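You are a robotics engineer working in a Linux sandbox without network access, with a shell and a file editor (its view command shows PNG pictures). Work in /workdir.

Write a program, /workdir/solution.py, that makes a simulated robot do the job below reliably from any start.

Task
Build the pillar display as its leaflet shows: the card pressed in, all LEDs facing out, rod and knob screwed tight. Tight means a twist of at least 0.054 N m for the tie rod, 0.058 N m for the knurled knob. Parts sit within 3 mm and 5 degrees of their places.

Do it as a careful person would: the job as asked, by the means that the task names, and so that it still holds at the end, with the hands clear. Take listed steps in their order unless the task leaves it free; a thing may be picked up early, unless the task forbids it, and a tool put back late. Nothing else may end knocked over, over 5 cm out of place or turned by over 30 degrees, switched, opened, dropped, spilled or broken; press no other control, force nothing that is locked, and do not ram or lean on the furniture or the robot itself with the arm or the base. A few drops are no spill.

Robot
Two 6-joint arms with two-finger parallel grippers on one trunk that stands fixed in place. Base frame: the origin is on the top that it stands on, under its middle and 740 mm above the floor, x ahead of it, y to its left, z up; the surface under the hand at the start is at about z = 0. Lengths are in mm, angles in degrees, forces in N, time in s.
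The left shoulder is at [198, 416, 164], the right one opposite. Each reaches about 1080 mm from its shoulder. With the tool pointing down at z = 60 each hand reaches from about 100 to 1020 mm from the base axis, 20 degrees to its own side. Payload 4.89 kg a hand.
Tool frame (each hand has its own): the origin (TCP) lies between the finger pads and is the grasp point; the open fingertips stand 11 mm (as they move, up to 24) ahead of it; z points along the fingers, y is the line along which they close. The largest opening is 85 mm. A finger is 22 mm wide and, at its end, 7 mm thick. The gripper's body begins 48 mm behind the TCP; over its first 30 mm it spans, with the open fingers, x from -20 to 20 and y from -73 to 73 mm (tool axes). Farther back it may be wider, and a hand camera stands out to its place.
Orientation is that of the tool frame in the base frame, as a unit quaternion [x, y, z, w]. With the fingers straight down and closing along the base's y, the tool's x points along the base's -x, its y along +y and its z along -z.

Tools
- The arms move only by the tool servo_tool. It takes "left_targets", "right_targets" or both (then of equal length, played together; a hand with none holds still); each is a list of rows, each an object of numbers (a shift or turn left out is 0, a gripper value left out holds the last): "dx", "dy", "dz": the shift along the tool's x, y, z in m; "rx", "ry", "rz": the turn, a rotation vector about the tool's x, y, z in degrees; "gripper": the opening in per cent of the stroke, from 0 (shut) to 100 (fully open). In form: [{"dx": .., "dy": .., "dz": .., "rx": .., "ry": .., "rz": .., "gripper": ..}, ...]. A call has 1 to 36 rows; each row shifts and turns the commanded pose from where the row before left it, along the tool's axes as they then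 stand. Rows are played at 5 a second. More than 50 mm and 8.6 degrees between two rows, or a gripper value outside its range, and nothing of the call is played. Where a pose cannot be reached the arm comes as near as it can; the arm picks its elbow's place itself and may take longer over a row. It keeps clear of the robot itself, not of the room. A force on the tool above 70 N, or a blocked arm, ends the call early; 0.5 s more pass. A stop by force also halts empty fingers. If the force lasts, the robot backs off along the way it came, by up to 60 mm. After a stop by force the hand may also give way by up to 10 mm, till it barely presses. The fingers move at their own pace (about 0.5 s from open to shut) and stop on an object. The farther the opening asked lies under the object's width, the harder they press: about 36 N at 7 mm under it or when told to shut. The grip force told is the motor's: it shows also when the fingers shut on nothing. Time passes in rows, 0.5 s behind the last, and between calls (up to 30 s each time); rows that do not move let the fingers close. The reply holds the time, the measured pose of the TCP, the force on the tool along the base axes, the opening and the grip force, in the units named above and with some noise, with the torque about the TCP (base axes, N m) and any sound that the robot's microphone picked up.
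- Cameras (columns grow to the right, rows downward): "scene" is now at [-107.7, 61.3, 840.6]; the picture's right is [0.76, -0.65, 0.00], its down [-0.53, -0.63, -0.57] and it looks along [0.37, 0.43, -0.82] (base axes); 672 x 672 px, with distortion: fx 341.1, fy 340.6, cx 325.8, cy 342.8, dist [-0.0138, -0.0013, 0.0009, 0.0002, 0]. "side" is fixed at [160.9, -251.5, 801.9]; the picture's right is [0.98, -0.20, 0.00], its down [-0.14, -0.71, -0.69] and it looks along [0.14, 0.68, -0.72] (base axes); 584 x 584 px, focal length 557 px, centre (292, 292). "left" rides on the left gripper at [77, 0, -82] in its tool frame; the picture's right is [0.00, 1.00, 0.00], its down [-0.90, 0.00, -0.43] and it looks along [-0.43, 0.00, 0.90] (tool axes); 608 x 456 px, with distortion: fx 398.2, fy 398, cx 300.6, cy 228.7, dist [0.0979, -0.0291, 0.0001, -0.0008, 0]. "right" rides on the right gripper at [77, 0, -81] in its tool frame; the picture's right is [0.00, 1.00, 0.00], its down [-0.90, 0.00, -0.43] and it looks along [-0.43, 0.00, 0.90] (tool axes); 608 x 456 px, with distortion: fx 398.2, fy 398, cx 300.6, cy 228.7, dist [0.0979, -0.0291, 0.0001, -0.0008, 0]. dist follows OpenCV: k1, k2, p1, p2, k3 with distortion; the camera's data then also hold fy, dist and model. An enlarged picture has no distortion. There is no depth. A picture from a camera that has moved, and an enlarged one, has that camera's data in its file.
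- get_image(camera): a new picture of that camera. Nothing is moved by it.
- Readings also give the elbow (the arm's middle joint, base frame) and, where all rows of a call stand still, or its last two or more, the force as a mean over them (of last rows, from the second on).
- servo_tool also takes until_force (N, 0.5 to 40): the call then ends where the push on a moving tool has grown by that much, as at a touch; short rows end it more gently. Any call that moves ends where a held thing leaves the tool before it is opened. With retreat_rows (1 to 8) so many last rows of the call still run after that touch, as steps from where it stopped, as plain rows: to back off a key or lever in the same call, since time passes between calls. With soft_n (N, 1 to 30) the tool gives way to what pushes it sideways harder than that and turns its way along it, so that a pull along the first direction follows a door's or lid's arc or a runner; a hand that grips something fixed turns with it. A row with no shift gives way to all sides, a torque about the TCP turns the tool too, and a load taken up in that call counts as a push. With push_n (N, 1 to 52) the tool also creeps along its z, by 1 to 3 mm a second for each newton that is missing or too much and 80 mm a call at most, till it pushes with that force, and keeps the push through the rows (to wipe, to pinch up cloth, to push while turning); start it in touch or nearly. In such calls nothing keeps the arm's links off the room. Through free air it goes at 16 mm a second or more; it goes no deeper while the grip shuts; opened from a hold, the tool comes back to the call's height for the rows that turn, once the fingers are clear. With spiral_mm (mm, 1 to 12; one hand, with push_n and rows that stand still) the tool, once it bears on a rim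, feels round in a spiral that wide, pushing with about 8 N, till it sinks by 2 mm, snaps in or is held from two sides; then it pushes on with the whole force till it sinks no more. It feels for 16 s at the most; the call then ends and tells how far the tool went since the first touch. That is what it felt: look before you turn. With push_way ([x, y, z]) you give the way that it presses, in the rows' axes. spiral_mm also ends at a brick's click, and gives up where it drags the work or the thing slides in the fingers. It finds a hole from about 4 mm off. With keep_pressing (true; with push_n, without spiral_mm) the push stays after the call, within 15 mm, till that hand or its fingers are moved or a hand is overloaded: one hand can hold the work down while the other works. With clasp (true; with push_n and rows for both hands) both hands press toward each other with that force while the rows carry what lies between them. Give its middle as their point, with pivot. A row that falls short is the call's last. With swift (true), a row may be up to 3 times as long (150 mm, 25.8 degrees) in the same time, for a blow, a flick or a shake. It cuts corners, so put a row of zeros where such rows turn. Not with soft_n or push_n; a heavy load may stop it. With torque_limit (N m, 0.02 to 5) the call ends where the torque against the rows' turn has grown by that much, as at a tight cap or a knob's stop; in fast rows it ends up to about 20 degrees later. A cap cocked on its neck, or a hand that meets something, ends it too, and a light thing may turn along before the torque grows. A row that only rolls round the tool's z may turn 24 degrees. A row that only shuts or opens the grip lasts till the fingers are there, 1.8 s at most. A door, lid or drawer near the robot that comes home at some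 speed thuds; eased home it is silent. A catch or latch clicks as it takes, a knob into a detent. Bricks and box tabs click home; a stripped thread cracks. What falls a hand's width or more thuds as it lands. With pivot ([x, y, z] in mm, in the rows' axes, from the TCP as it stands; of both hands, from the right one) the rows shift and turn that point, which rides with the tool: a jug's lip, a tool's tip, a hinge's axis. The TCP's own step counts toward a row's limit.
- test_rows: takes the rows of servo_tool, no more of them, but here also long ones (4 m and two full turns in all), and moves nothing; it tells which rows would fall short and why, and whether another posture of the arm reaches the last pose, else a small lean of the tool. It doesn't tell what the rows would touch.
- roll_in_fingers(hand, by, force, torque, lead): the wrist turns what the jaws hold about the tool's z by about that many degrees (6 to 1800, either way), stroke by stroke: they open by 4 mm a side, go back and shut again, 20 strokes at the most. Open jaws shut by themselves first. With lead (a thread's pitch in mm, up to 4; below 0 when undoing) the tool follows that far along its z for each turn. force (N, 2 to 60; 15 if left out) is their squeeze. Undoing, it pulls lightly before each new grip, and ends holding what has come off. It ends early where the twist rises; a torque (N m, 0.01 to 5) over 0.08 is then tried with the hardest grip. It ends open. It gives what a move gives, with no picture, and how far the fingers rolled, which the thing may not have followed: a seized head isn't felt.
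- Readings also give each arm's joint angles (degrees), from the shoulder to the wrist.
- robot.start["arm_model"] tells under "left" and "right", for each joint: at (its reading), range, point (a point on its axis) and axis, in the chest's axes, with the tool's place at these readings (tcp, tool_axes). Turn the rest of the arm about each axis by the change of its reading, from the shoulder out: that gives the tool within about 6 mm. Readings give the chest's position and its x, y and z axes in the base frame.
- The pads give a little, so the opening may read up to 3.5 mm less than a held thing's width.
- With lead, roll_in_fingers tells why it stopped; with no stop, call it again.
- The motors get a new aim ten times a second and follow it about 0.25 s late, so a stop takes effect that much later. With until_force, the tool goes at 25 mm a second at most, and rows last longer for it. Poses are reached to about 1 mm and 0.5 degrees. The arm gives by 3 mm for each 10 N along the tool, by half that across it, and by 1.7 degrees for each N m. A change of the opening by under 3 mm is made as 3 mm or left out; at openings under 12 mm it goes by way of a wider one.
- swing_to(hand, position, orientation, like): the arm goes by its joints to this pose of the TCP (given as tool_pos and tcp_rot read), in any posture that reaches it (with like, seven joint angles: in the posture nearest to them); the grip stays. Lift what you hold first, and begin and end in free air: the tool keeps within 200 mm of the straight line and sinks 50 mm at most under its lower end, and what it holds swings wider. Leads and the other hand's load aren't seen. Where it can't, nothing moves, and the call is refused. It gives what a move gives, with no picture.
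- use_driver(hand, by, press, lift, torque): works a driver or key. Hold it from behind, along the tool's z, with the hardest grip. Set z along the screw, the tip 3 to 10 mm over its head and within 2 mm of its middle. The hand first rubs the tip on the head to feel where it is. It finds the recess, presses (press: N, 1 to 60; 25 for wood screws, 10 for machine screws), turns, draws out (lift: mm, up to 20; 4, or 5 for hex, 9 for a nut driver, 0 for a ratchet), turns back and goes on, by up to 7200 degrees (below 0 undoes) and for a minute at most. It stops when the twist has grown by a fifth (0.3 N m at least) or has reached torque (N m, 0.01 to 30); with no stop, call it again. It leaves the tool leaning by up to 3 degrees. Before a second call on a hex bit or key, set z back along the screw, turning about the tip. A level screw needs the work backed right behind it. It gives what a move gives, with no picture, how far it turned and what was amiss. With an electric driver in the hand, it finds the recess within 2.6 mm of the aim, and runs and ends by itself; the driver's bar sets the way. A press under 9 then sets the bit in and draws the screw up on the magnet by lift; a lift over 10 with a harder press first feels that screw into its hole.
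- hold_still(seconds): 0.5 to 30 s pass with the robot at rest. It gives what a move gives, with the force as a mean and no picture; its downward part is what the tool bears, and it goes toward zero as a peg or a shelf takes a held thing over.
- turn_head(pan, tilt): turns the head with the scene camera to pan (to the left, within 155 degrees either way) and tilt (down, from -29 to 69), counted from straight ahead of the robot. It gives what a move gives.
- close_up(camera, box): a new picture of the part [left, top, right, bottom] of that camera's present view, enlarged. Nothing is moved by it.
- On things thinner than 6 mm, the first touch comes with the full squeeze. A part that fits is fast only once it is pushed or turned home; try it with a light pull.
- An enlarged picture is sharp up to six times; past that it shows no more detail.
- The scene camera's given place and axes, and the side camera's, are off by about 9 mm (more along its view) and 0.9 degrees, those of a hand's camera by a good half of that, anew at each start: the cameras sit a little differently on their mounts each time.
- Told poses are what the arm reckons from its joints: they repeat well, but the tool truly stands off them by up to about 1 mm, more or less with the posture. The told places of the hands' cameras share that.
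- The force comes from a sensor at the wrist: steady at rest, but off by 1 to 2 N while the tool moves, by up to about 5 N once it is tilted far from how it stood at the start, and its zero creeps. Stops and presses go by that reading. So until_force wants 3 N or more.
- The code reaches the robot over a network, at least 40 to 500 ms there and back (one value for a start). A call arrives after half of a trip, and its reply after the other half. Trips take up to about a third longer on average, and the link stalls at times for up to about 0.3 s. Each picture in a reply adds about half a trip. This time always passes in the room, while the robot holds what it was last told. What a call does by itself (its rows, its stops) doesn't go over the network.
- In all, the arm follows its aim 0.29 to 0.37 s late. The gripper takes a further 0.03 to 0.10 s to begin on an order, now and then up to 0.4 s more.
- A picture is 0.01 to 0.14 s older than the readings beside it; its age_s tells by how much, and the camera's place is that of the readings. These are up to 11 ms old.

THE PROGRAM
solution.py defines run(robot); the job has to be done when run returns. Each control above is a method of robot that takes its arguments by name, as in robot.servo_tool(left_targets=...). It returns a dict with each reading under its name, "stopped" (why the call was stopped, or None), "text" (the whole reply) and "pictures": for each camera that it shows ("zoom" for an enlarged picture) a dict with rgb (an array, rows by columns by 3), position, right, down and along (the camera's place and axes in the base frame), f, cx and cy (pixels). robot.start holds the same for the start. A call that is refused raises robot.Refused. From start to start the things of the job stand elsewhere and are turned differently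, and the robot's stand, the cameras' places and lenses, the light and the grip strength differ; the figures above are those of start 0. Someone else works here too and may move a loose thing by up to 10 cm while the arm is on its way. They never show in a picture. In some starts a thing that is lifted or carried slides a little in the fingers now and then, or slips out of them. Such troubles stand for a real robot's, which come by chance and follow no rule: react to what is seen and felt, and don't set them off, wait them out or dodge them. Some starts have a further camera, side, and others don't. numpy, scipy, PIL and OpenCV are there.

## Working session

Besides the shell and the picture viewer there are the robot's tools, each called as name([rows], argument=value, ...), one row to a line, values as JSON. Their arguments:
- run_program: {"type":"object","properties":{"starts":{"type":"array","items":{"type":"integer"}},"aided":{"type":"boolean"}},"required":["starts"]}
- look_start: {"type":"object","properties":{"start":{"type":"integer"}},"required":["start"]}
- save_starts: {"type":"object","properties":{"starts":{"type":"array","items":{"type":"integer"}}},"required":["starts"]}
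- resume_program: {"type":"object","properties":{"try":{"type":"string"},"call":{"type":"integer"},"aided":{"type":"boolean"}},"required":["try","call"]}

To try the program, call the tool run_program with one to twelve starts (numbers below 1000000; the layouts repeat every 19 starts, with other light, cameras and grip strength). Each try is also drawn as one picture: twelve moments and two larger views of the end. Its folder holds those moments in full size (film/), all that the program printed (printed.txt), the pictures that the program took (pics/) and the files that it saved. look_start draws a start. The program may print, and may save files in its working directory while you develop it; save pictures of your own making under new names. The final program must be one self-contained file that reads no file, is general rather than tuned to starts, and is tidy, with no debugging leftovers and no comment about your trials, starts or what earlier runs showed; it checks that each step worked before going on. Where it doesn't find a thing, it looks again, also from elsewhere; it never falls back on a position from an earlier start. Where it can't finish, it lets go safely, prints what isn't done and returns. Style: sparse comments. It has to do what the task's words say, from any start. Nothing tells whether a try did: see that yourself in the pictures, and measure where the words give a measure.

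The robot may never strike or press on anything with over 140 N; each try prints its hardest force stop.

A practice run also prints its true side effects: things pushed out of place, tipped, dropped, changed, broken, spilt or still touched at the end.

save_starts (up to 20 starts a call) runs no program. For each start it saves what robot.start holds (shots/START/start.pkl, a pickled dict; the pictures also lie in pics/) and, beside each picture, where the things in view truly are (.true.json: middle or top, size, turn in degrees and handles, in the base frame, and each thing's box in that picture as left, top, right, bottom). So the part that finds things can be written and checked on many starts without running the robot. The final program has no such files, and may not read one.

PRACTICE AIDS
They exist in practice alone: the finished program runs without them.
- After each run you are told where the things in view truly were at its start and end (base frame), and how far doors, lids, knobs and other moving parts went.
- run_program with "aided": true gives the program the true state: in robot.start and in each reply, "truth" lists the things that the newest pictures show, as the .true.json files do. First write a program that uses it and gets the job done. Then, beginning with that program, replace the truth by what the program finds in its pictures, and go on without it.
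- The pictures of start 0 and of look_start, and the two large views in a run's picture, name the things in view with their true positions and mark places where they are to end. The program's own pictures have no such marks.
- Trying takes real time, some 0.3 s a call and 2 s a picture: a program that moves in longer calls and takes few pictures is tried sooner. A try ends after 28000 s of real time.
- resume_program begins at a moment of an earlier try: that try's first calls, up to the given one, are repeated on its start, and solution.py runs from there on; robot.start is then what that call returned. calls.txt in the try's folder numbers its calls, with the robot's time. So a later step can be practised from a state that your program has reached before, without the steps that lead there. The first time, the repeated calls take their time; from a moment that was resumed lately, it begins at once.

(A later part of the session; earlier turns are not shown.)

```bash
cd /workdir && cat src/c_plan.py
```

```text
# ---------------------------------------------------------------- choosing grasps

SPARE, LOOSE = 18.0, 8.0  # the opening over a part's width when taking it and when letting go


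class Grasp:
    """Where the tool is in a part's frame."""

    def __init__(self, yaw, tilt, height, width, aside=0.0, cost=0.0, y=0.0):
        self.G = shift(0, y, height) @ turn(z=yaw) @ shift(aside) @ DOWN @ turn(y=tilt) @ shift(z=-PAD)
        self.width = width
        self.cost = cost + (tilt / 15) ** 2 + abs(aside) / 10


def above(floor, tilt):
    """The grasp's height at which the lower corner of a tilted finger is at floor."""
    t = math.radians(abs(tilt))
    return floor + 12.5 * math.cos(t) + 11 * math.sin(t)


def grasps(kind, to_seat=True):
    halves, quarters, eighths = (0, 180), range(0, 360, 90), range(0, 360, 45)
    if kind == 'card':
        return [Grasp(a, t, h, 7, math.copysign(s, t), (h - 46) / 4 + s / 3) for a in halves
                for t in (0, 8, -8, 16, -16, 22, -22, 32, -32) for h in (46, 52) for s in (0, 9)]
    if kind == 'rod':
        return [Grasp(a, 0, 108, 12) for a in eighths]
    if kind == 'post':
        return [Grasp(a, t, 121, 15) for a in quarters for t in (0, 15, -15, 28, -28, 42)]
    if kind == 'module':
        return [Grasp(a, t, 106, 13, math.copysign(s, t), 3 * (t > 0), 0.5) for a in halves
                for t in (-16, -22, 22, -32, 32, -42, 42) for s in (4, 10)]
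    if kind == 'cap':
        return [Grasp(a, t, above(13.5, t), 34) for a in quarters for t in (0, 14, -14, 28, -28, 42, -42)]
    if kind == 'knob':
        return [Grasp(a, t, above(2, t), 28) for a in eighths for t in ((0,) if to_seat else (0, 20, -20, 38, -38))]
    return [Grasp(a, t, above(35.5, t), 9, y=17) for a in halves for t in (0, 15, -15, 30, -30, 42)]


def slanted_grasps(kind, across):
    """Grasps for a part that lies or leans, closing along its y or, if across, along its x.

    The fingers come slantwise over its top end and may have to stop short of what it lies on.
    """
    width, half, heights = {
        'card': ((7, 20, (48, 40)), (40, 3.5, (44, 36, 24))), 'rod': ((12, 6, (108, 90, 70, 45)),) * 2,
        'post': ((15, 7.5, (121, 100, 80, 60, 35)),) * 2, 'module': ((13, 33, (104, 85)), (66, 6.5, (100, 80, 60, 40))),
        'cap': ((34, 17, (30,)),) * 2, 'knob': ((28, 14, (19, 9)),) * 2}[kind][across]
    found, tilts = [], (25, 35, 45, 55, 65, 78, 90, 115, 135, 155)
    for yaw, tilt, (rank, height) in itertools.product((0, 180), tilts, enumerate(heights)):
        cos, sin = np.abs(turn(z=tilt)[:2, 0])
        short = (fingertip(width) - PAD) * sin + 11 * cos - half + 0.6
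        over = SHAPES[kind].height - height if tilt < 90 else height
        if over * cos > 55 and over * sin < 45:
            continue
        for aside, s in itertools.product({max(short, 0, half - 14), max(0, half - 14), max(short, half - 3)}, (1, -1)):
            found.append(Grasp(yaw + 90 * across, s * tilt, height, width, s * aside, 3 * rank + aside / 2))
    return found


def lying(part):
    """The poses in which a part lies flat on the table, with its middle over the origin."""
    low, high = part.shape.bounds
    return [shift(z=high[1]) @ turn(x=90) @ turn(z=a) @ shift(z=-high[2] / 2)
            for a in range(0, 360, 90 if high[0] == high[1] else 180)]


def table_seats(spots, rests):
    return [flat(*spot, a) @ rest for spot in spots for a in range(0, 360, 45) for rest in rests]


def stroke_of(part, parent):
    """How far a part is lowered into its place on a parent, or on the table."""
    return 0 if parent is None else STROKE[part.kind] if parent.kind == 'base' else 24


class Option:
    """An arm and a grasp that take a part to a seat on a parent, or to a place on the table."""

    def __init__(self, cost, part, arm, grasp, parent, seat):
        self.cost, self.part, self.arm, self.grasp, self.parent, self.seat = cost, part, arm, grasp, parent, seat
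        self.stroke = stroke_of(part, parent)

    @property
    def target(self):
        return self.seat if self.parent is None else self.parent.T @ self.seat


def cheapest(options):
    return min(filter(None, options), key=lambda o: o.cost, default=None)


class Planner:
    def __init__(self, world):
        self.world = world

    def rate(self, arm, strokes, opening, ignore=(), load=None):
        """The cost of each stroke (a list of poses); infinite where it cannot be made."""
        T = np.array(strokes)
        config, cost = arm.config(T), np.full(len(T), np.inf)
        low, high = self.world.swing(arm, ignore)
        live = (config[..., 0].min(1) >= low) & (config[..., 0].max(1) <= high)
        if live.any():
            room = self.world.room(arm, T[live], opening, ignore, load).reshape(live.sum(), -1).min(1)
            reach, roll = config[live, 0, 1], config[live, 0, 5]
            cost[live] = np.where(room < 0, np.inf, np.maximum(8 - room, 0) ** 2 / 12 + (roll / 2.2) ** 2
                                  + np.maximum(np.abs(reach - 450) - 200, 0) / 60)
        return cost

    def seating(self, part, arm, grasp, parent, seats, extra=0.0):
        """The best of the seats for a part in this grasp, or None."""
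        frame, stroke = np.eye(4) if parent is None else parent.T, stroke_of(part, parent)
        rises = sorted({0, min(stroke, 18), min(stroke, 45), stroke + HOVER})
        strokes = [[raised(frame @ S @ grasp.G, h) for h in rises] for S in seats]
        costs = extra + self.rate(arm, strokes, grasp.width + LOOSE, [part])
        if parent is None and costs.min() < np.inf:
            costs += self.rate(arm, [s[-1:] for s in strokes], grasp.width, [part], part_balls(part.shape, inv(grasp.G)))
        return Option(costs.min(), part, arm, grasp, parent, seats[costs.argmin()]) if costs.min() < np.inf else None

    def best(self, part, choices, parent, seats, extra=0.0):
        """The best way to take a part and bring it to one of the seats, or None."""
        best, rises = None, (0, 25, stroke_of(part, part.parent) + part.sunk + HOVER)
        for arm in self.world.arms:
            picks = self.rate(arm, [[part.drawn(g.G, h) for h in rises] for g in choices],
                              min(choices[0].width + SPARE, 85), [part])
            if part.astray:
                picks += self.rate(arm, [[part.drawn(g.G, 1)] for g in choices], choices[0].width, [part])
            picks += [g.cost + 4 * (not arm.calibrated) for g in choices]
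            for k in np.argsort(picks):
                if picks[k] + 0.5 >= (best.cost if best else np.inf):
                    break
                best = cheapest([best, self.seating(part, arm, choices[k], parent, seats, picks[k] + extra)])
        return best

    def inset(self, T):
        """How near a place is to a shoulder; what stands there is in the way, so it goes first and comes last."""
        return max(0.0, 330 - min(norm(T[:2, 3] - arm.foot[:2]) for arm in self.world.arms))

    def open_seats(self, part, base):
        """The base, its free seats for a part, and what each costs."""
        taken = [t.local[:3, 3] for t in self.world.on(base, part.kind)]
        seats = [S @ turn(z=a) for S in SEATS[part.kind] if all(norm(S[:3, 3] - p) > 10 for p in taken)
                 for a in TURNS[part.kind]]
        extra = np.array([self.inset(base.T @ S) / 5 for S in seats])
        return base, seats, extra - extra.min()

    def to_base(self, part, base):
        return self.best(part, grasps(part.kind), *self.open_seats(part, base)) if part.upright else None

    def next_move(self, kind, base):
        """The best way to bring a part of this kind to the base, or None."""
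        parts = [t for t in self.world.things if t.kind == kind and t.parent is not base]
        parts = [t for t in parts if t.astray] or parts
        for part in sorted(parts, key=lambda t: (t.parent is not None, -self.inset(t.T), t.T[0, 3])):
            option = self.to_base(part, base)
            if option:
                return option

    def shift_to(self, part, parent, seats, extra=0.0):
        """The best way, by any grasp, to put a part in one of the seats, or None."""
        sets = [grasps(part.kind, False)] if part.upright else []
        sets += [slanted_grasps(part.kind, across) for across in (0, 1) if part.astray]
        return cheapest(self.best(part, choices, parent, seats, extra) for choices in sets)

    def relay(self, part, spots, onward, rests=(np.eye(4),)):
        """A way to set a part down at one of the spots, from where onward finds a way on."""
        kept = part.local
        for spot in spots:
            seats = table_seats([spot], rests)
            while seats and (option := self.shift_to(part, None, seats)):
                part.local = option.seat
                good, part.local = onward(), kept
                if good:
                    return option
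                seats = [S for S in seats if S is not option.seat]

    def rescue(self, part, base, spots):
        """A way to bring a stray part, turned round if need be, to the base, to its holder or upright onto the table."""
        kept, kind, (parent, seat) = part.local, part.kind, part.home
        ways = [kept] + [kept @ turn(z=180)] * (kind == 'card')
        ways += [kept @ end_for_end(part)] if kind in ('post', 'module') and kept[2, 2] < 0.5 else []
        for part.local in ways:
            option = (kind in ('card', 'post') and self.shift_to(part, *self.open_seats(part, base))
                      or parent and self.shift_to(part, parent, [seat @ turn(z=a) for a in TURNS[kind]])
                      or kind not in ('card', 'rod') and self.relay(part, spots, lambda: self.to_base(part, base)))
            if option:
                return option
        part.local = kept

    def drag(self, thing, offset):
        """A way to slide the base by its card slot, or the rack by a module, or None."""
        riders = self.world.on(thing)
        goal = shift(*offset) @ thing.T
        rim = np.array([e[0] + f * (e[1] - e[0]) for e in thing.shape.edges[:4] for f in np.arange(0, 1, 0.1)])
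        rim = np.c_[rim[:, :2], np.full(len(rim), 9.0), np.full(len(rim), 1.0)]
        before, after = (self.world.ball_room(np.c_[apply(T, rim[:, :3]), rim[:, 3]][None], [thing] + riders)[0]
                         for T in (thing.T, goal))
        if after < min(before, 6) or (thing.kind == 'base' and riders):
            return None
        handles = [thing] if thing.kind == 'base' else sorted(riders, key=lambda t: self.inset(t.T))
        for handle in handles:
            choices, options = grasps(handle.kind), []
            for arm in self.world.arms:
                here = [handle.T @ g.G for g in choices]
                costs = self.rate(arm, [[T, raised(T, 36)] for T in here], choices[0].width + SPARE, [handle])
                kept, thing.local = thing.local, goal
                costs += self.rate(arm, [[shift(*offset, h) @ T for h in (0, 36)] for T in here],
                                   choices[0].width + LOOSE, [handle])
                thing.local = kept
                options += [Option(c + g.cost + 4 * (not arm.calibrated), handle, arm, g, None, shift(*offset) @ handle.T)
                            for c, g in zip(costs, choices) if c < np.inf]
            if options:
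                return cheapest(options)

    def rehearse(self, base, kinds):
        """How many parts of these kinds can be brought to the base in turn; a part on the table may be relayed."""
        things, arms = self.world.things, self.world.arms
        kept, count = ([(t.parent, t.local) for t in things], [arm.T for arm in arms]), 0
        self.world.margin += 3
        for kind in kinds:
            if kind in ('cap', 'knob'):
                ghost = Thing(kind, base.T @ SEATS[kind][0])
                option = self.to_base(ghost, base)
                ghost = [t for t in things if t.kind == kind]
            else:
                option = self.next_move(kind, base)
                ghost = [option.part] if option else []
            if option is None:
                break
            for part in ghost:
                part.attach(base, option.target)
            option.arm.T, count = option.target @ option.grasp.G, count + 1
        self.world.margin -= 3
        for thing, (parent, local) in zip(things, kept[0]):
            thing.parent, thing.local = parent, local
        for arm, T in zip(arms, kept[1]):
            arm.T = T
        return count

    def make_room(self, base, rack, kinds):
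        """The least offsets of the rack and the base with which the arms get at all seats and parts."""
        foot = min((arm.foot for arm in self.world.arms), key=lambda p: norm(base.T[:3, 3] - p))
        along = rack.T[:2, 1] * np.sign(rack.T[:2, 1] @ (rack.T[:3, 3] - foot)[:2])
        bearing = math.degrees(math.atan2(*(base.T[:3, 3] - foot)[1::-1]))
        outward = [d * turn(z=bearing + a)[:2, 0] for d in (15, 30, 44) for a in (0, 35, -35, 65, -65)]
        still = [np.zeros(2)]
        pairs = itertools.product(still + [d * along for d in range(15, 106, 15) if self.drag(rack, d * along)],
                                  still + outward)
        kept, best = (rack.local, base.local), (-1, None)
        for pair in sorted(pairs, key=lambda p: norm(p[0]) + 2.5 * norm(p[1])):
            rack.local, base.local = shift(*pair[0]) @ kept[0], kept[1]
            if pair[1].any() and not self.drag(base, pair[1]):
                continue
            base.local = shift(*pair[1]) @ kept[1]
            best = max(best, (self.rehearse(base, kinds), pair), key=lambda b: b[0])
            if best[0] == len(kinds):
                break
        rack.local, base.local = kept
        return best[1]
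```

```bash
cd /workdir && cat src/f_rig.py
```

```text
# ---------------------------------------------------------------- moving

class Dropped(Trouble):
    """The held part has left the fingers."""


class NoWay(Trouble):
    """No free path leads to a pose."""


def rows_along(start, poses, step, angle=8.0):
    """Rows that lead from start through the poses, none longer than step or angle."""
    rows, last = [], start
    for goal in poses:
        distance, degrees = gap(last, goal)
        count = max(1, math.ceil(max(distance / step, degrees / angle) - 1e-6))
        for T in [blend(last, goal, (k + 1) / count) for k in range(count)]:
            v = untwist(inv(last) @ T) * (1e-3, 1e-3, 1e-3, 1, 1, 1)
            rows.append(dict(zip(('dx', 'dy', 'dz', 'rx', 'ry', 'rz'), v.tolist())))
            last = T
    return rows


def curve(arm, configs, step=44.0, angle=7.5):
    """Poses along the configs, each about a row from the last."""
    poses = []
    for a, b in zip(configs, configs[1:]):
        fine = arm.pose(np.linspace(a, b, 9))
        need = np.array([gap(p, q) for p, q in zip(fine, fine[1:])]).max(0) * 8 / (step, angle)
        poses += list(arm.pose(np.linspace(a, b, math.ceil(need.max()) + 1))[1:])
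    return poses or [arm.pose(configs[-1])]


class Rig:
    """The robot: its calls, and paths that keep clear of what is known."""

    def __init__(self, robot):
        self.robot = robot
        self.robot = Spy(robot)  # DBG
        chest = robot.start['chest position']
        self.arms = [Arm(name, np.add(robot.start['arm_model'][name]['point'][0], chest)) for name in ('left', 'right')]
        self.world = World(self.arms)
        self.read(robot.start)
        for arm in self.arms:
            arm.aim = arm.T

    def read(self, reply):
        self.reply = reply
        for arm in self.arms:
            arm.T = shift(*reply[arm.name + '_tool_pos'])
            arm.T[:3, :3] = Rotation.from_quat(reply[arm.name + '_tcp_rot']).as_matrix()
            arm.opening = float(reply[arm.name + '_gripper_width'])
        return reply

    def force(self, arm):
        return np.array(self.reply.get(arm.name + '_mean force', self.reply[arm.name + '_wrist_force']), float)

    def servo(self, arm, rows, **options):
        self.read(self.robot.servo_tool(**{arm.name + '_targets': rows}, **options))
        trace(self, arm, rows, options)  # DBG
        return self.reply

    def move(self, arm, poses, step=48.0, angle=8.2, pressing=False, **options):
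        """Moves through the poses. True if it got there, False if a touch that was asked for ended it."""
        poses = np.array(poses).reshape(-1, 4, 4)
        if self.in_the_way(arm, poses) and not self.world.other(arm).shut:
            self.park(self.world.other(arm), [arm.T, *poses[::-2]])
        rows = rows_along(arm.aim, poses, step, angle) + [{}, {}]
        for first in range(0, len(rows), 36):
            stopped = self.servo(arm, rows[first:first + 36], **options)['stopped']
            short = any('out of reach' in key for key in self.reply)
            if stopped or short:
                break
        distance, degrees = gap(poses[-1], arm.T)
        errs(arm, poses[-1], len(rows)) if not stopped else 0  # DBG
        close = distance < 2 and degrees < 1 and not stopped
        pressing = (pressing or norm(self.force(arm)) > 12) and not stopped and not short
        arm.aim = poses[-1] if pressing else blend(poses[-1], arm.T, 0.3 if close else 1)
        if arm.held is not None and (arm.opening < 0.8 or 'left the tool' in (stopped or '')):
            raise Dropped(f'the {arm.held.kind} left the fingers')
        if short or not stopped and distance > 7:
            self.world.margin = min(self.world.margin + 3, 9)
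            raise Trouble(f'the {arm.name} arm fell short')
        if stopped and 'as was asked' not in stopped:
            raise Trouble(f'the {arm.name} arm was stopped: {stopped}')
        return not stopped

    def grip(self, arm, opening):
        arm.shut = opening == 0
        if arm.shut or abs(opening - arm.opening) > 2:
            self.servo(arm, [{'gripper': min(100.0, opening / 0.852)}])

    def load(self, arm):
        return arm.held and part_balls(arm.held.shape, arm.held.local)

    def route(self, arm, goal):
        """A path to the goal with room to spare, or None. A long way leads over the top of everything."""
        opening, load = arm.opening, self.load(arm)
        start, end = arm.config(arm.aim), arm.config(goal)
        ends = self.world.room(arm, [arm.aim, goal], opening, load=load)
        if ends[1] < -0.5:
            return None
        heights, best, most = [None, 0, 490, 580, 650, 720], None, -np.inf
        if norm(goal[:2, 3] - arm.aim[:2, 3]) > 120:
            balls = arm.carried(np.array([arm.aim, goal]), hand_balls(opening) if load is None else load)
            over = max(np.array([start[2], end[2]]) + OVERHEAD - (balls[..., 2] - balls[..., 3]).min(1))
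            heights = [min(over, 720), min(over + 70, 720)] + heights
        for height in heights:
            configs = [start, end]
            if height is not None:
                tops = [np.r_[c[:2], max(height, start[2], end[2]), c[3:]] for c in (start, end)]
                for top in tops:
                    top[1] = min(top[1], 100 + math.sqrt(740 ** 2 - (top[2] - arm.SHOULDER) ** 2))
                configs = [start] + tops + [end]
            poses = curve(arm, configs)
            dense = np.array(curve(arm, configs, 14, 5))
            room = self.world.room(arm, dense, opening, load=load)
            apart = [norm(dense[:, :3, 3] - T[:3, 3]) for T in (arm.aim, goal)]
            need = np.minimum.reduce([np.full(len(room), 12.0)] + [e - 1 + 0.08 * d for e, d in zip(ends, apart)])
            if (room >= need).all():
                return poses
            if (room >= np.minimum(need, 0)).all() and (room - need).min() > most:
                best, most = poses, (room - need).min()
        return best

    def arm_gap(self, arm, poses, others):
        """For each pose of the other arm, its least distance from this arm at any of the poses."""
        balls = [np.concatenate([a.links(T)[1], a.body(T, 85)], 1)
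                 for a, T in ((arm, np.array(poses)), (self.world.other(arm), np.array(others)))]
        return ball_gaps(balls[1], balls[0].reshape(-1, 4))

    def in_the_way(self, arm, path):
        """Whether the other arm stands too near a path of this one."""
        other = [self.world.other(arm).T]
        return self.arm_gap(arm, path, other)[0] < min(25, self.arm_gap(arm, [arm.T], other)[0] - 1)

    def park(self, arm, poses):
        """Takes an arm up and away from poses of the other one; False if it has no way there."""
        heading, (low, high) = arm.config(arm.T)[0], self.world.swing(arm)
        spots = np.array([(h, r, z, 0, 0, 0) for h in np.r_[heading, np.radians(np.arange(-120, 121, 10))]
                          if low <= h <= high for r in (300, 420, 540, 660) for z in (640, 760)]).reshape(-1, 6)
        parked = arm.pose(spots)
        apart = np.array([self.arm_gap(arm, [T], poses).min() for T in parked])
        cost = np.maximum(150 - apart, 0) + 25 * np.abs(spots[:, 0] - heading) + np.abs(spots[:, 1] - 420) / 20
        cost[self.world.room(arm, parked, arm.opening, load=self.load(arm)) < 5] = np.inf
        for k in np.argsort(cost)[:16]:
            path = self.route(arm, parked[k]) if cost[k] < np.inf else None
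            if path and not self.in_the_way(arm, path):
                self.move(arm, path)
                return True
        return False

    def travel(self, arm, goal, parking=True):
        """Goes to the goal by a free path; the arms make way for each other in turn."""
        other = self.world.other(arm)
        for attempt in range(3):
            path = self.route(arm, goal)
            if path and not self.in_the_way(arm, path):
                steps = list(zip([arm.aim] + path, path))[-2:] if goal[2, 3] < 300 else []
                return self.move(arm, path[:len(path) - len(steps)]
                                 + [blend(a, b, f) for a, b in steps for f in (0.34, 0.67, 1)])
            if not (path and parking and attempt < 2):
                break
            if not self.park(other, [arm.T] + path[::-2]):
                self.park(arm, [other.T])
                self.park(other, [arm.T] + (self.route(arm, goal) or path)[::-2])
        raise NoWay(f'the {arm.name} arm has no free path')

    def feel(self, arm, goal, force=6.0, step=4.0, slack=0.0):
        """Goes toward the goal; True if it meets something twice at one place, or once within slack of the goal."""
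        last = None
        for _ in range(5):
            if self.move(arm, goal, step, until_force=force):
                return False
            if gap(goal, arm.T)[0] < slack or last is not None and gap(last, arm.T)[0] < 1:
                break
            last = arm.T
        return True

    def view(self, arm, tool, rgb=np.zeros((456, 608, 3)), f=HAND_FOCAL, centre=HAND_CENTRE):
        """The view from the hand at a tool pose; without a picture it tells what could be seen from there."""
        other = self.world.other(arm)
        screens = [(tool, finger_boxes(arm.opening) + [[-2], [2]])]
        if arm.held is not None:
            screens.append((tool @ arm.held.local, arm.held.shape.screens))
        balls = [arm.links(tool[None])[1][0, :19], other.links(other.T[None])[1][0], arm.column, other.column]
        return View(rgb, f, centre, tool @ MOUNT, arm, screens, np.concatenate(balls))

    def enlarged(self, camera, edges):
        picture = self.robot.close_up(camera=camera, box=edges)['pictures']['zoom']
        T = shift(*picture['position'])
        T[:3, :3] = Rotation.from_matrix(np.transpose([picture[k] for k in ('right', 'down', 'along')])).as_matrix()
        return picture['rgb'], picture['f'], (picture['cx'], picture['cy']), T

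    def picture(self, arm, points=None, margin=12.0):
        """A picture from the hand, enlarged to the points if there are any."""
        low, size = np.zeros(2), HAND_SIZE
        if points is not None:
            uv = np.clip(self.view(arm, arm.T).project(points), 0, HAND_SIZE)
            size = HAND_SIZE * np.clip(((np.ptp(uv, axis=0) + 2 * margin) / HAND_SIZE).max(), 0.2, 1)
            low = np.clip((uv.min(0) + uv.max(0) - size) / 2, 0, HAND_SIZE - size)
        rgb, f, centre, camera = self.enlarged(arm.name, np.r_[low, np.minimum(low + size, HAND_SIZE)].round().tolist())
        tool = camera @ inv(MOUNT)
        tool[:3, 3] = arm.T[:3, 3]
        return self.view(arm, tool, rgb, f, centre)

    def head_picture(self, pan, tilt):
        self.read(self.robot.turn_head(pan=pan, tilt=tilt))
        return View(*self.enlarged('scene', [0, 0, 672, 672]))
```

```bash
cd /workdir && cat src/h_job.py
```

```text
# ---------------------------------------------------------------- the job

TIGHT = 0.08  # N m
NAMES = {'card': 'card', 'rod': 'tie rod', 'post': 'corner post', 'module': 'LED module', 'cap': 'cap', 'knob': 'knob'}


class Slid(Trouble):
    """The held part has slid so far that it has to be taken anew."""


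def hops(kind, holder):
    """Offsets to try in turn when a part does not go in."""
    if holder is None:
        return [(0, 0)]
    if holder.kind == 'rack':
        return [(0, 0), (3, 0), (-3, 0), (6, 0), (-6, 0), (0, 3), (0, -3)]
    if kind == 'module':
        return [(x, y) for y in (0, 2.5, -2.5) for x in (0, 1.6, -1.6, 3.2, -3.2)]
    rings = [(r * math.cos(a), r * math.sin(a)) for r, n in ((1.8, 6), (3.6, 10))
             for a in np.arange(n) * 2 * math.pi / n]
    return [(0, 0)] + rings


def misfit(part, T):
    """How far a part's outermost points are from where they would be at pose T."""
    points = lattice(*part.shape.bounds.T) * ((0, 0, 1) if part.shape.rounds else 1)
    return norm(apply(part.T, points) - apply(T, points)).max()


class Job:
    def __init__(self, robot):
        self.rig = Rig(robot)
        self.world = self.rig.world
        self.planner = Planner(self.world)
        self.sight = Sight(self.rig, self.planner)
        self.base, self.rack = self.sight.kit['base'], self.sight.kit['rack']
        self.todo = list(ORDER)
        self.rack_moved, self.lost = np.zeros(2), None

    def clearance(self, part, grasp):
        """How far the hand draws back from a grasp to have its fingers well over the part."""
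        return part.corners()[:, 2].max() - apply(part.T @ grasp.G, (0, 0, PAD))[2] + 40

    def seize(self, option):
        """Looks at a part and shuts the fingers on it."""
        part, arm, grasp = option.part, option.arm, option.grasp
        height = self.clearance(part, grasp)
        self.sight.calibrate(arm)
        if not part.astray:
            self.rig.grip(arm, 85)
            self.sight.look([arm], part.parent or part, part.T @ grasp.G)
        self.rig.grip(arm, grasp.width + SPARE)
        self.rig.travel(arm, part.drawn(grasp.G, height))
        self.sight.pinpoint(arm, part)
        self.rig.move(arm, [part.drawn(grasp.G, h) for h in (height, height - 24)], 15)
        blocked = self.rig.feel(arm, part.T @ grasp.G)
        if not blocked:
            self.rig.grip(arm, 0)
        note('seize', part.kind, blocked, arm.opening, untwist(inv(arm.T) @ part.T @ grasp.G), self.rig.force(arm))  # DBG
        if blocked or abs(arm.opening - grasp.width) > 2.5:
            self.rig.grip(arm, grasp.width + SPARE)
            self.rig.move(arm, part.drawn(grasp.G, height), 15)
            raise Missing(f'the fingers missed the {part.kind}')

    def take(self, option):
        """Takes a part and lifts it; True if it had fallen into its seat and could be finished where it was."""
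        part, arm, grasp = option.part, option.arm, option.grasp
        self.seize(option)
        if part.parent is self.rack and len(self.world.on(self.rack)) == 1 and norm(self.rack_moved) > 20:
            self.slide(option, self.rack, -self.rack_moved)
        pad, depth = shift(z=PAD), stroke_of(part, part.parent) + part.sunk
        off = untwist(inv(arm.T @ pad) @ part.T @ grasp.G @ pad) * (1, 0, 1, 0, 1, 0)
        lifted = part.drawn(grasp.G, depth + HOVER)
        entered = option.parent is self.base and misfit(part, raised(option.target, self.height(option))) < 3
        if not part.astray:
            part.home = part.parent, part.local
        part.attach(arm, arm.T @ pad @ twist(off) @ inv(grasp.G @ pad))
        part.views, part.sunk = [], 0
        arm.held, arm.gripped, arm.slid = part, arm.opening, 0.0
        if entered and self.height(option) < option.stroke + 1.5 and self.holds(option):
            return True
        self.rig.move(arm, lifted, 10)
        return False

    def slide(self, option, thing, offset):
        """Drags a thing by what is in the fingers, easing its weight so that it does not jam."""
        arm, before = option.arm, option.arm.T
        start = raised(arm.aim, 3)
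        self.rig.move(arm, start, pressing=True)
        self.rig.feel(arm, shift(*offset * (1 + 3 / norm(offset))) @ start, 35)
        self.rig.move(arm, shift(*(arm.T - before)[:2, 3]) @ before)
        moved = (arm.T - before)[:2, 3]
        note('slide', thing.kind, offset, moved)  # DBG
        thing.local = shift(*moved) @ thing.local
        if thing is self.rack:
            self.rack_moved = self.rack_moved + moved

    def let_go(self, option):
        arm = option.arm
        self.rig.grip(arm, option.grasp.width + LOOSE)
        self.rig.move(arm, raised(arm.aim, self.clearance(option.part, option.grasp)), 15)

    def make_room(self):
        """Slides the rack and the base away from a shoulder where they stand too near it."""
        for _ in range(3):
            offsets = self.planner.make_room(self.base, self.rack, self.todo)
            note('room', *offsets)  # DBG
            if not np.any(offsets):
                return
            for thing, offset in zip((self.rack, self.base), offsets):
                option = self.planner.drag(thing, offset) if offset.any() else None
                if option:
                    self.seize(option)
                    self.slide(option, thing, offset)
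                    self.let_go(option)
                    self.sight.look([option.arm], thing, option.arm.T)

    def prepare(self):
        main = min(self.world.arms, key=lambda arm: norm(arm.foot - self.base.T[:3, 3]))
        self.sight.calibrate(main)
        for kind in ('rack', 'holder'):
            self.sight.look(self.world.arms, self.sight.kit[kind])
        self.sight.fence()
        self.make_room()

    def detour(self, part):
        """A first move for a part on the table that cannot go to the base as it is."""
        planner, spots = self.planner, self.sight.free_spots(part)
        if not part.astray:
            return planner.relay(part, spots, lambda: planner.to_base(part, self.base))
        return planner.rescue(part, self.base, spots) or part.kind != 'cap' and planner.relay(
            part, self.sight.free_spots(part, part.shape.height / 2), lambda: planner.rescue(part, self.base, spots[:4]),
            lying(part)) or None

    def choose(self, kind):
        option = self.planner.next_move(kind, self.base)
        loose = [t for t in self.world.things if t.kind == kind and t.parent is None]
        if option is None and loose:
            option = self.detour(loose[0])
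        if option is None:
            self.make_room()
            raise Trouble(f'no arm can bring the {kind} to the base')
        note('choose', kind, option.arm.name, f'{option.cost:.1f}', option.parent and option.parent.kind, np.round(option.seat[:3, 3]), option.grasp.width, f'{math.degrees(math.acos(min(1, -option.grasp.G[2, 2]))):.0f}')  # DBG
        return option

    def height(self, option):
        """How far the part is above its seat."""
        return option.part.T[2, 3] - option.target[2, 3]

    def check_grasp(self, option, limit):
        self.sight.in_hand(option.arm)
        if option.parent is self.base and option.arm.slid > limit:
            raise Slid(f'the {option.part.kind} slid {option.arm.slid:.0f} mm in the fingers')

    def aim(self, option):
        """Measures the seat and the held part from beside the seat, then goes over it."""
        part, arm = option.part, option.arm

        def over(height):
            return raised(option.target @ inv(part.local), option.stroke + HOVER + height)
        if option.parent is None:
            self.rig.travel(arm, over(0))
        else:
            y = over(0)[:3, 1]
            poses = [((abs(a) + abs(b) + h) / 30, shift(*(a * unit(np.cross(UP, y)) + b * y)) @ over(h))
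                     for a in (0, -40) for b in (22, -22, 50, -50) for h in (5, 35)]
            self.sight.look([arm], option.parent, over(0), poses)
        self.check_grasp(option, 8 if part.kind == 'card' else math.inf)
        self.rig.travel(arm, over(0))

    def insert(self, option):
        """Lowers the held part into its seat, feeling for it."""
        part, arm = option.part, option.arm
        height = option.stroke + 2
        for k, hop in enumerate(hops(part.kind, option.parent)):
            goal = option.target @ shift(*hop) @ inv(part.local)
            self.rig.feel(arm, raised(goal, height + 3))
            note('over', part.kind, hop, untwist(inv(option.target @ shift(*hop)) @ part.T))  # DBG
            touched = self.rig.feel(arm, raised(goal, -8), 6, 3.5, 10)
            note('touch', part.kind, touched, untwist(inv(option.target) @ part.T), self.rig.force(arm), truth(part))  # DBG
            if not touched or k == 0 and option.parent and self.sight.has_moved(arm, option.parent):
                break
            height = self.height(option)
            if self.holds(option):
                return
            self.rig.move(arm, raised(arm.aim, 3))
        self.rig.move(arm, raised(arm.aim, max(option.stroke - self.height(option), 0) + HOVER), 10)
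        raise Trouble(f'the {part.kind} does not go in')

    def holds(self, option):
        """Finishes what the first touch began, and tells whether the part may be let go."""
        kind, height = option.part.kind, self.height(option)
        if option.parent is self.base and kind == 'card':
            return self.press_card(option)
        if option.parent is self.base and kind in ('rod', 'knob'):
            return self.start_thread(option)
        if kind != 'cap' and 4 < height < min(option.stroke - 8, 30):
            self.rig.feel(option.arm, raised(option.arm.aim, -height - 8), 12, 3.5, 10)
            self.rig.move(option.arm, raised(option.arm.aim, 1.5))
            return True
        return height < (4 if option.parent else 12)

    def press_card(self, option):
        """Presses until the slot snaps; hard only if the card is down in the slot's mouth."""
        arm = option.arm
        for force in (15, 25, 38) if self.height(option) < 5.5 else (15,):
            self.rig.move(arm, raised(arm.aim, -force * 0.3 - 7), 2, until_force=force)
            note('card', force, f'{self.height(option):.1f}', self.rig.reply.get('heard'), self.rig.force(arm))  # DBG
            if 'heard' in self.rig.reply or self.height(option) < 1.5 and self.resists(arm, arm.aim):
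                self.rig.feel(arm, raised(arm.aim, -8), 10, 2)
                note('card', f'{self.height(option):.1f}', self.rig.force(arm))  # DBG
                return True
        return False

    def resists(self, arm, T):
        """Whether the held part resists a light pull from the tool pose T."""
        self.rig.move(arm, T, pressing=True)
        rest = self.rig.force(arm)[2]
        self.rig.move(arm, raised(T, 2), pressing=True)
        note('pull', rest, rest - self.rig.force(arm)[2])  # DBG
        return rest - self.rig.force(arm)[2] > 1.5

    def start_thread(self, option):
        """Gives the part half a turn and tries with a light pull whether the thread has taken."""
        arm, axis, start = option.arm, option.target, raised(option.arm.aim, -1)
        poses = [axis @ turn(z=-a) @ inv(axis) @ start for a in range(0, 151, 15)]
        self.rig.move(arm, poses, pressing=True)
        note('turned', f'{self.height(option):.1f}', self.rig.force(arm))  # DBG
        taken = self.resists(arm, raised(poses[-1], 1))
        self.rig.move(arm, raised(poses[-1], 0.8) if taken else [raised(T, 3) for T in poses[::-1]])
        return taken

    def tighten(self, option):
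        """Turns a part whose thread has taken until the twist stops it twice running."""
        arm, stops, turned = option.arm, 0, 0.0
        self.rig.grip(arm, option.grasp.width + LOOSE)
        centre = apply(option.target @ option.grasp.G, (0, 0, option.stroke * -0.6))
        centred = np.r_[arm.config(shift(*centre) @ DOWN)[:5], arm.config(arm.T)[5]]
        self.rig.move(arm, curve(arm, [arm.config(arm.aim), centred]))
        while stops < 2 and turned < 4000:
            reply = self.rig.read(self.rig.robot.roll_in_fingers(hand=arm.name, by=900, lead=1.0, torque=TIGHT))
            arm.aim, rolled = arm.T, abs(float(reply.get('fingers rolled', 900)))
            note('roll', reply['stopped'], rolled, arm.T[:3, 3], reply.get('heard'), arm.config(arm.T)[5])  # DBG
            stops = 0 if not reply['stopped'] else stops + 1 if rolled < 45 else 1
            turned += max(rolled, 45)
        return stops == 2

    def release(self, option):
        """Lets go of a part that is down in its place, and checks that it stays there."""
        part, arm, fitted = option.part, option.arm, option.parent is self.base
        arm.held = None
        part.attach(option.parent, option.target)
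        if fitted and part.kind in ('rod', 'knob'):
            good = self.tighten(option)
            self.let_go(option)
        else:
            self.let_go(option)
            good = fitted and part.kind == 'card' or self.sight.seated(arm, part)
        if not good or part.parent is None and part.kind not in TOPS:
            self.lose(part)
        elif fitted:
            self.todo.remove(part.kind)

    def refuge(self, option, at_home):
        """Where the held part can be stood for a new grasp: where it came from, or on the bare table."""
        part, arm, grasp = option.part, option.arm, option.grasp
        places = [(part.home[0], [part.home[1] @ turn(z=a) for a in TURNS[part.kind]])]
        rests = [([np.eye(4)], 0)] * (part.kind not in ('card', 'rod'))
        for poses, length in rests + [(lying(part), part.shape.height / 2)] * (not part.upright):
            spots = self.sight.free_spots(part, length)[:8]
            places += [(None, table_seats(spots, poses))] if spots else []
        options = (self.planner.seating(part, arm, grasp, *place) for place in (places if at_home else places[::-1]))
        return next(filter(None, options), option)

    def deliver(self, option):
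        """Places the held part; after a failure it tries afresh, and in the end stands the part somewhere safe."""
        part, arm, grasp = option.part, option.arm, option.grasp
        at_home = itertools.cycle((True, False, False))
        for attempt in range(8):
            try:
                if attempt == 0 and part.upright:
                    self.check_grasp(option, 7 if part.shape.height < 100 else 14)
                self.aim(option)
                self.insert(option)
                return option
            except Trouble as trouble:
                if isinstance(trouble, Dropped):
                    raise
                print(f'Trying again: {trouble}.')
                note('trouble', trouble)  # DBG
                onward = attempt < 3 and option.parent is self.base and not isinstance(trouble, Slid)
            onward = onward and self.planner.seating(part, arm, grasp, *self.planner.open_seats(part, self.base))
            option = onward or self.refuge(option, next(at_home))
        raise Trouble(f'the {part.kind} cannot be set down')

    def lose(self, part):
        """Strikes a part off what is known, so that it is looked for next."""
        part.attach(None, part.T)
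        self.world.things.remove(part)
        self.lost = part

    def recover(self):
        """Finds the lost part; it may be in a seat, in its holder or anywhere around."""
        part, (parent, local) = self.lost, self.lost.home or (None, self.lost.local)
        home, last = local if parent is None else parent.T @ local, part.T[:2, 3]
        seats = [self.base.T @ S for S in self.planner.open_seats(part, self.base)[1]]
        places = [last]
        for place in [home[:2, 3], self.base.T[:2, 3]] + [last + 230 * turn(z=a)[:2, 0] for a in range(0, 360, 60)]:
            places += [place] if norm(places - place).min() > 130 else []
        likely = [home, part.T, level(part.T)] + seats[::len(TURNS[part.kind])]
        part.local = self.sight.search(part, places, likely)
        if part.kind in ('post', 'module') and part.T[2, 2] < -0.3:
            part.local = part.T @ end_for_end(part)
        if part.shape.rounds:
            part.local = part.T @ turn(z=math.degrees(math.atan2(-part.T[2, 0], part.T[2, 1])))
        self.world.things.append(part)
        self.lost, part.home = None, (parent, local)
        seat = min((self.base.T @ S for S in self.planner.open_seats(part, self.base)[1]), key=lambda S: misfit(part, S))
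        if misfit(part, seat) < 4 and part.kind in ('post', 'module', 'cap'):
            part.attach(self.base, seat)
            part.views = []
            self.todo.remove(part.kind)
        elif parent and min(misfit(part, parent.T @ local @ turn(z=a)) for a in range(0, 360, 90)) < 7:
            part.attach(parent, part.T)
        elif part.kind in TOPS and misfit(part, level(part.T)) < 3:
            part.local, part.views = level(part.T), []
        elif part.upright:
            under = [t for t in self.sight.standing() if box_distances(part.T[:3, 3], t.T, t.shape.boxes) < 45]
            part.sunk = max([stroke_of(part, t) for t in under] + [0])
        note('found', part.kind, part.parent and part.parent.kind, part.astray, part.sunk, untwist(part.T), truth(part))  # DBG

    def step(self):
        if self.lost:
            return self.recover()
        option = self.choose(self.todo[0])
        part, arm = option.part, option.arm
        try:
            self.release(option if self.take(option) else self.deliver(option))
        except Dropped:
            note('dropped', part.kind, part.T[:3, 3])  # DBG
            arm.held = None
            self.lose(part)
            self.rig.grip(arm, option.grasp.width + LOOSE)
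            self.rig.move(arm, raised(arm.aim, max(OVERHEAD - arm.T[2, 3], 40)), 15)
            raise
        except Missing:
            if part.parent:
                self.sight.look([arm], part.parent)
            self.lose(part)
            raise

    def loosen(self):
        """Opens fingers that were left shut."""
        for arm in self.world.arms:
            if arm.shut and arm.held is None:
                self.rig.grip(arm, arm.opening + LOOSE)

    def persist(self, action, attempts=6):
        for attempt in range(attempts):
            try:
                return action()
            except Trouble as trouble:
                if attempt == attempts - 1 or any(arm.held for arm in self.world.arms):
                    raise
                print(f'Trying again: {trouble}.')
                note('trouble', trouble)  # DBG
                self.loosen()

    def build(self):
        self.sight.survey()
        self.persist(self.prepare)
        for _ in range(5 * len(ORDER)):
            if not self.todo:
                return
            self.persist(self.step)
        raise Trouble('too many attempts have failed')

    def withdraw(self):
        """Lowers what is still held until it is borne, lets go and raises the hands."""
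        for arm in self.world.arms:
            with suppress(Trouble):
                if arm.held:
                    self.rig.feel(arm, raised(arm.aim, -arm.held.corners()[:, 2].min() - 8), 5)
            arm.held = None
            with suppress(Trouble):
                self.loosen()
                if arm.T[2, 3] < OVERHEAD + 70:
                    self.rig.move(arm, raised(arm.aim, OVERHEAD + 70 - arm.T[2, 3]), 15)


def run(robot):
    job = Job(robot)
    start_notes(job)  # DBG
    try:
        job.build()
        print('The pillar display is built.')
    except (Trouble, robot.Refused) as trouble:
        print(f'Stopped: {trouble}. Not done:', ', '.join(NAMES[kind] for kind in job.todo))
    job.withdraw()
```

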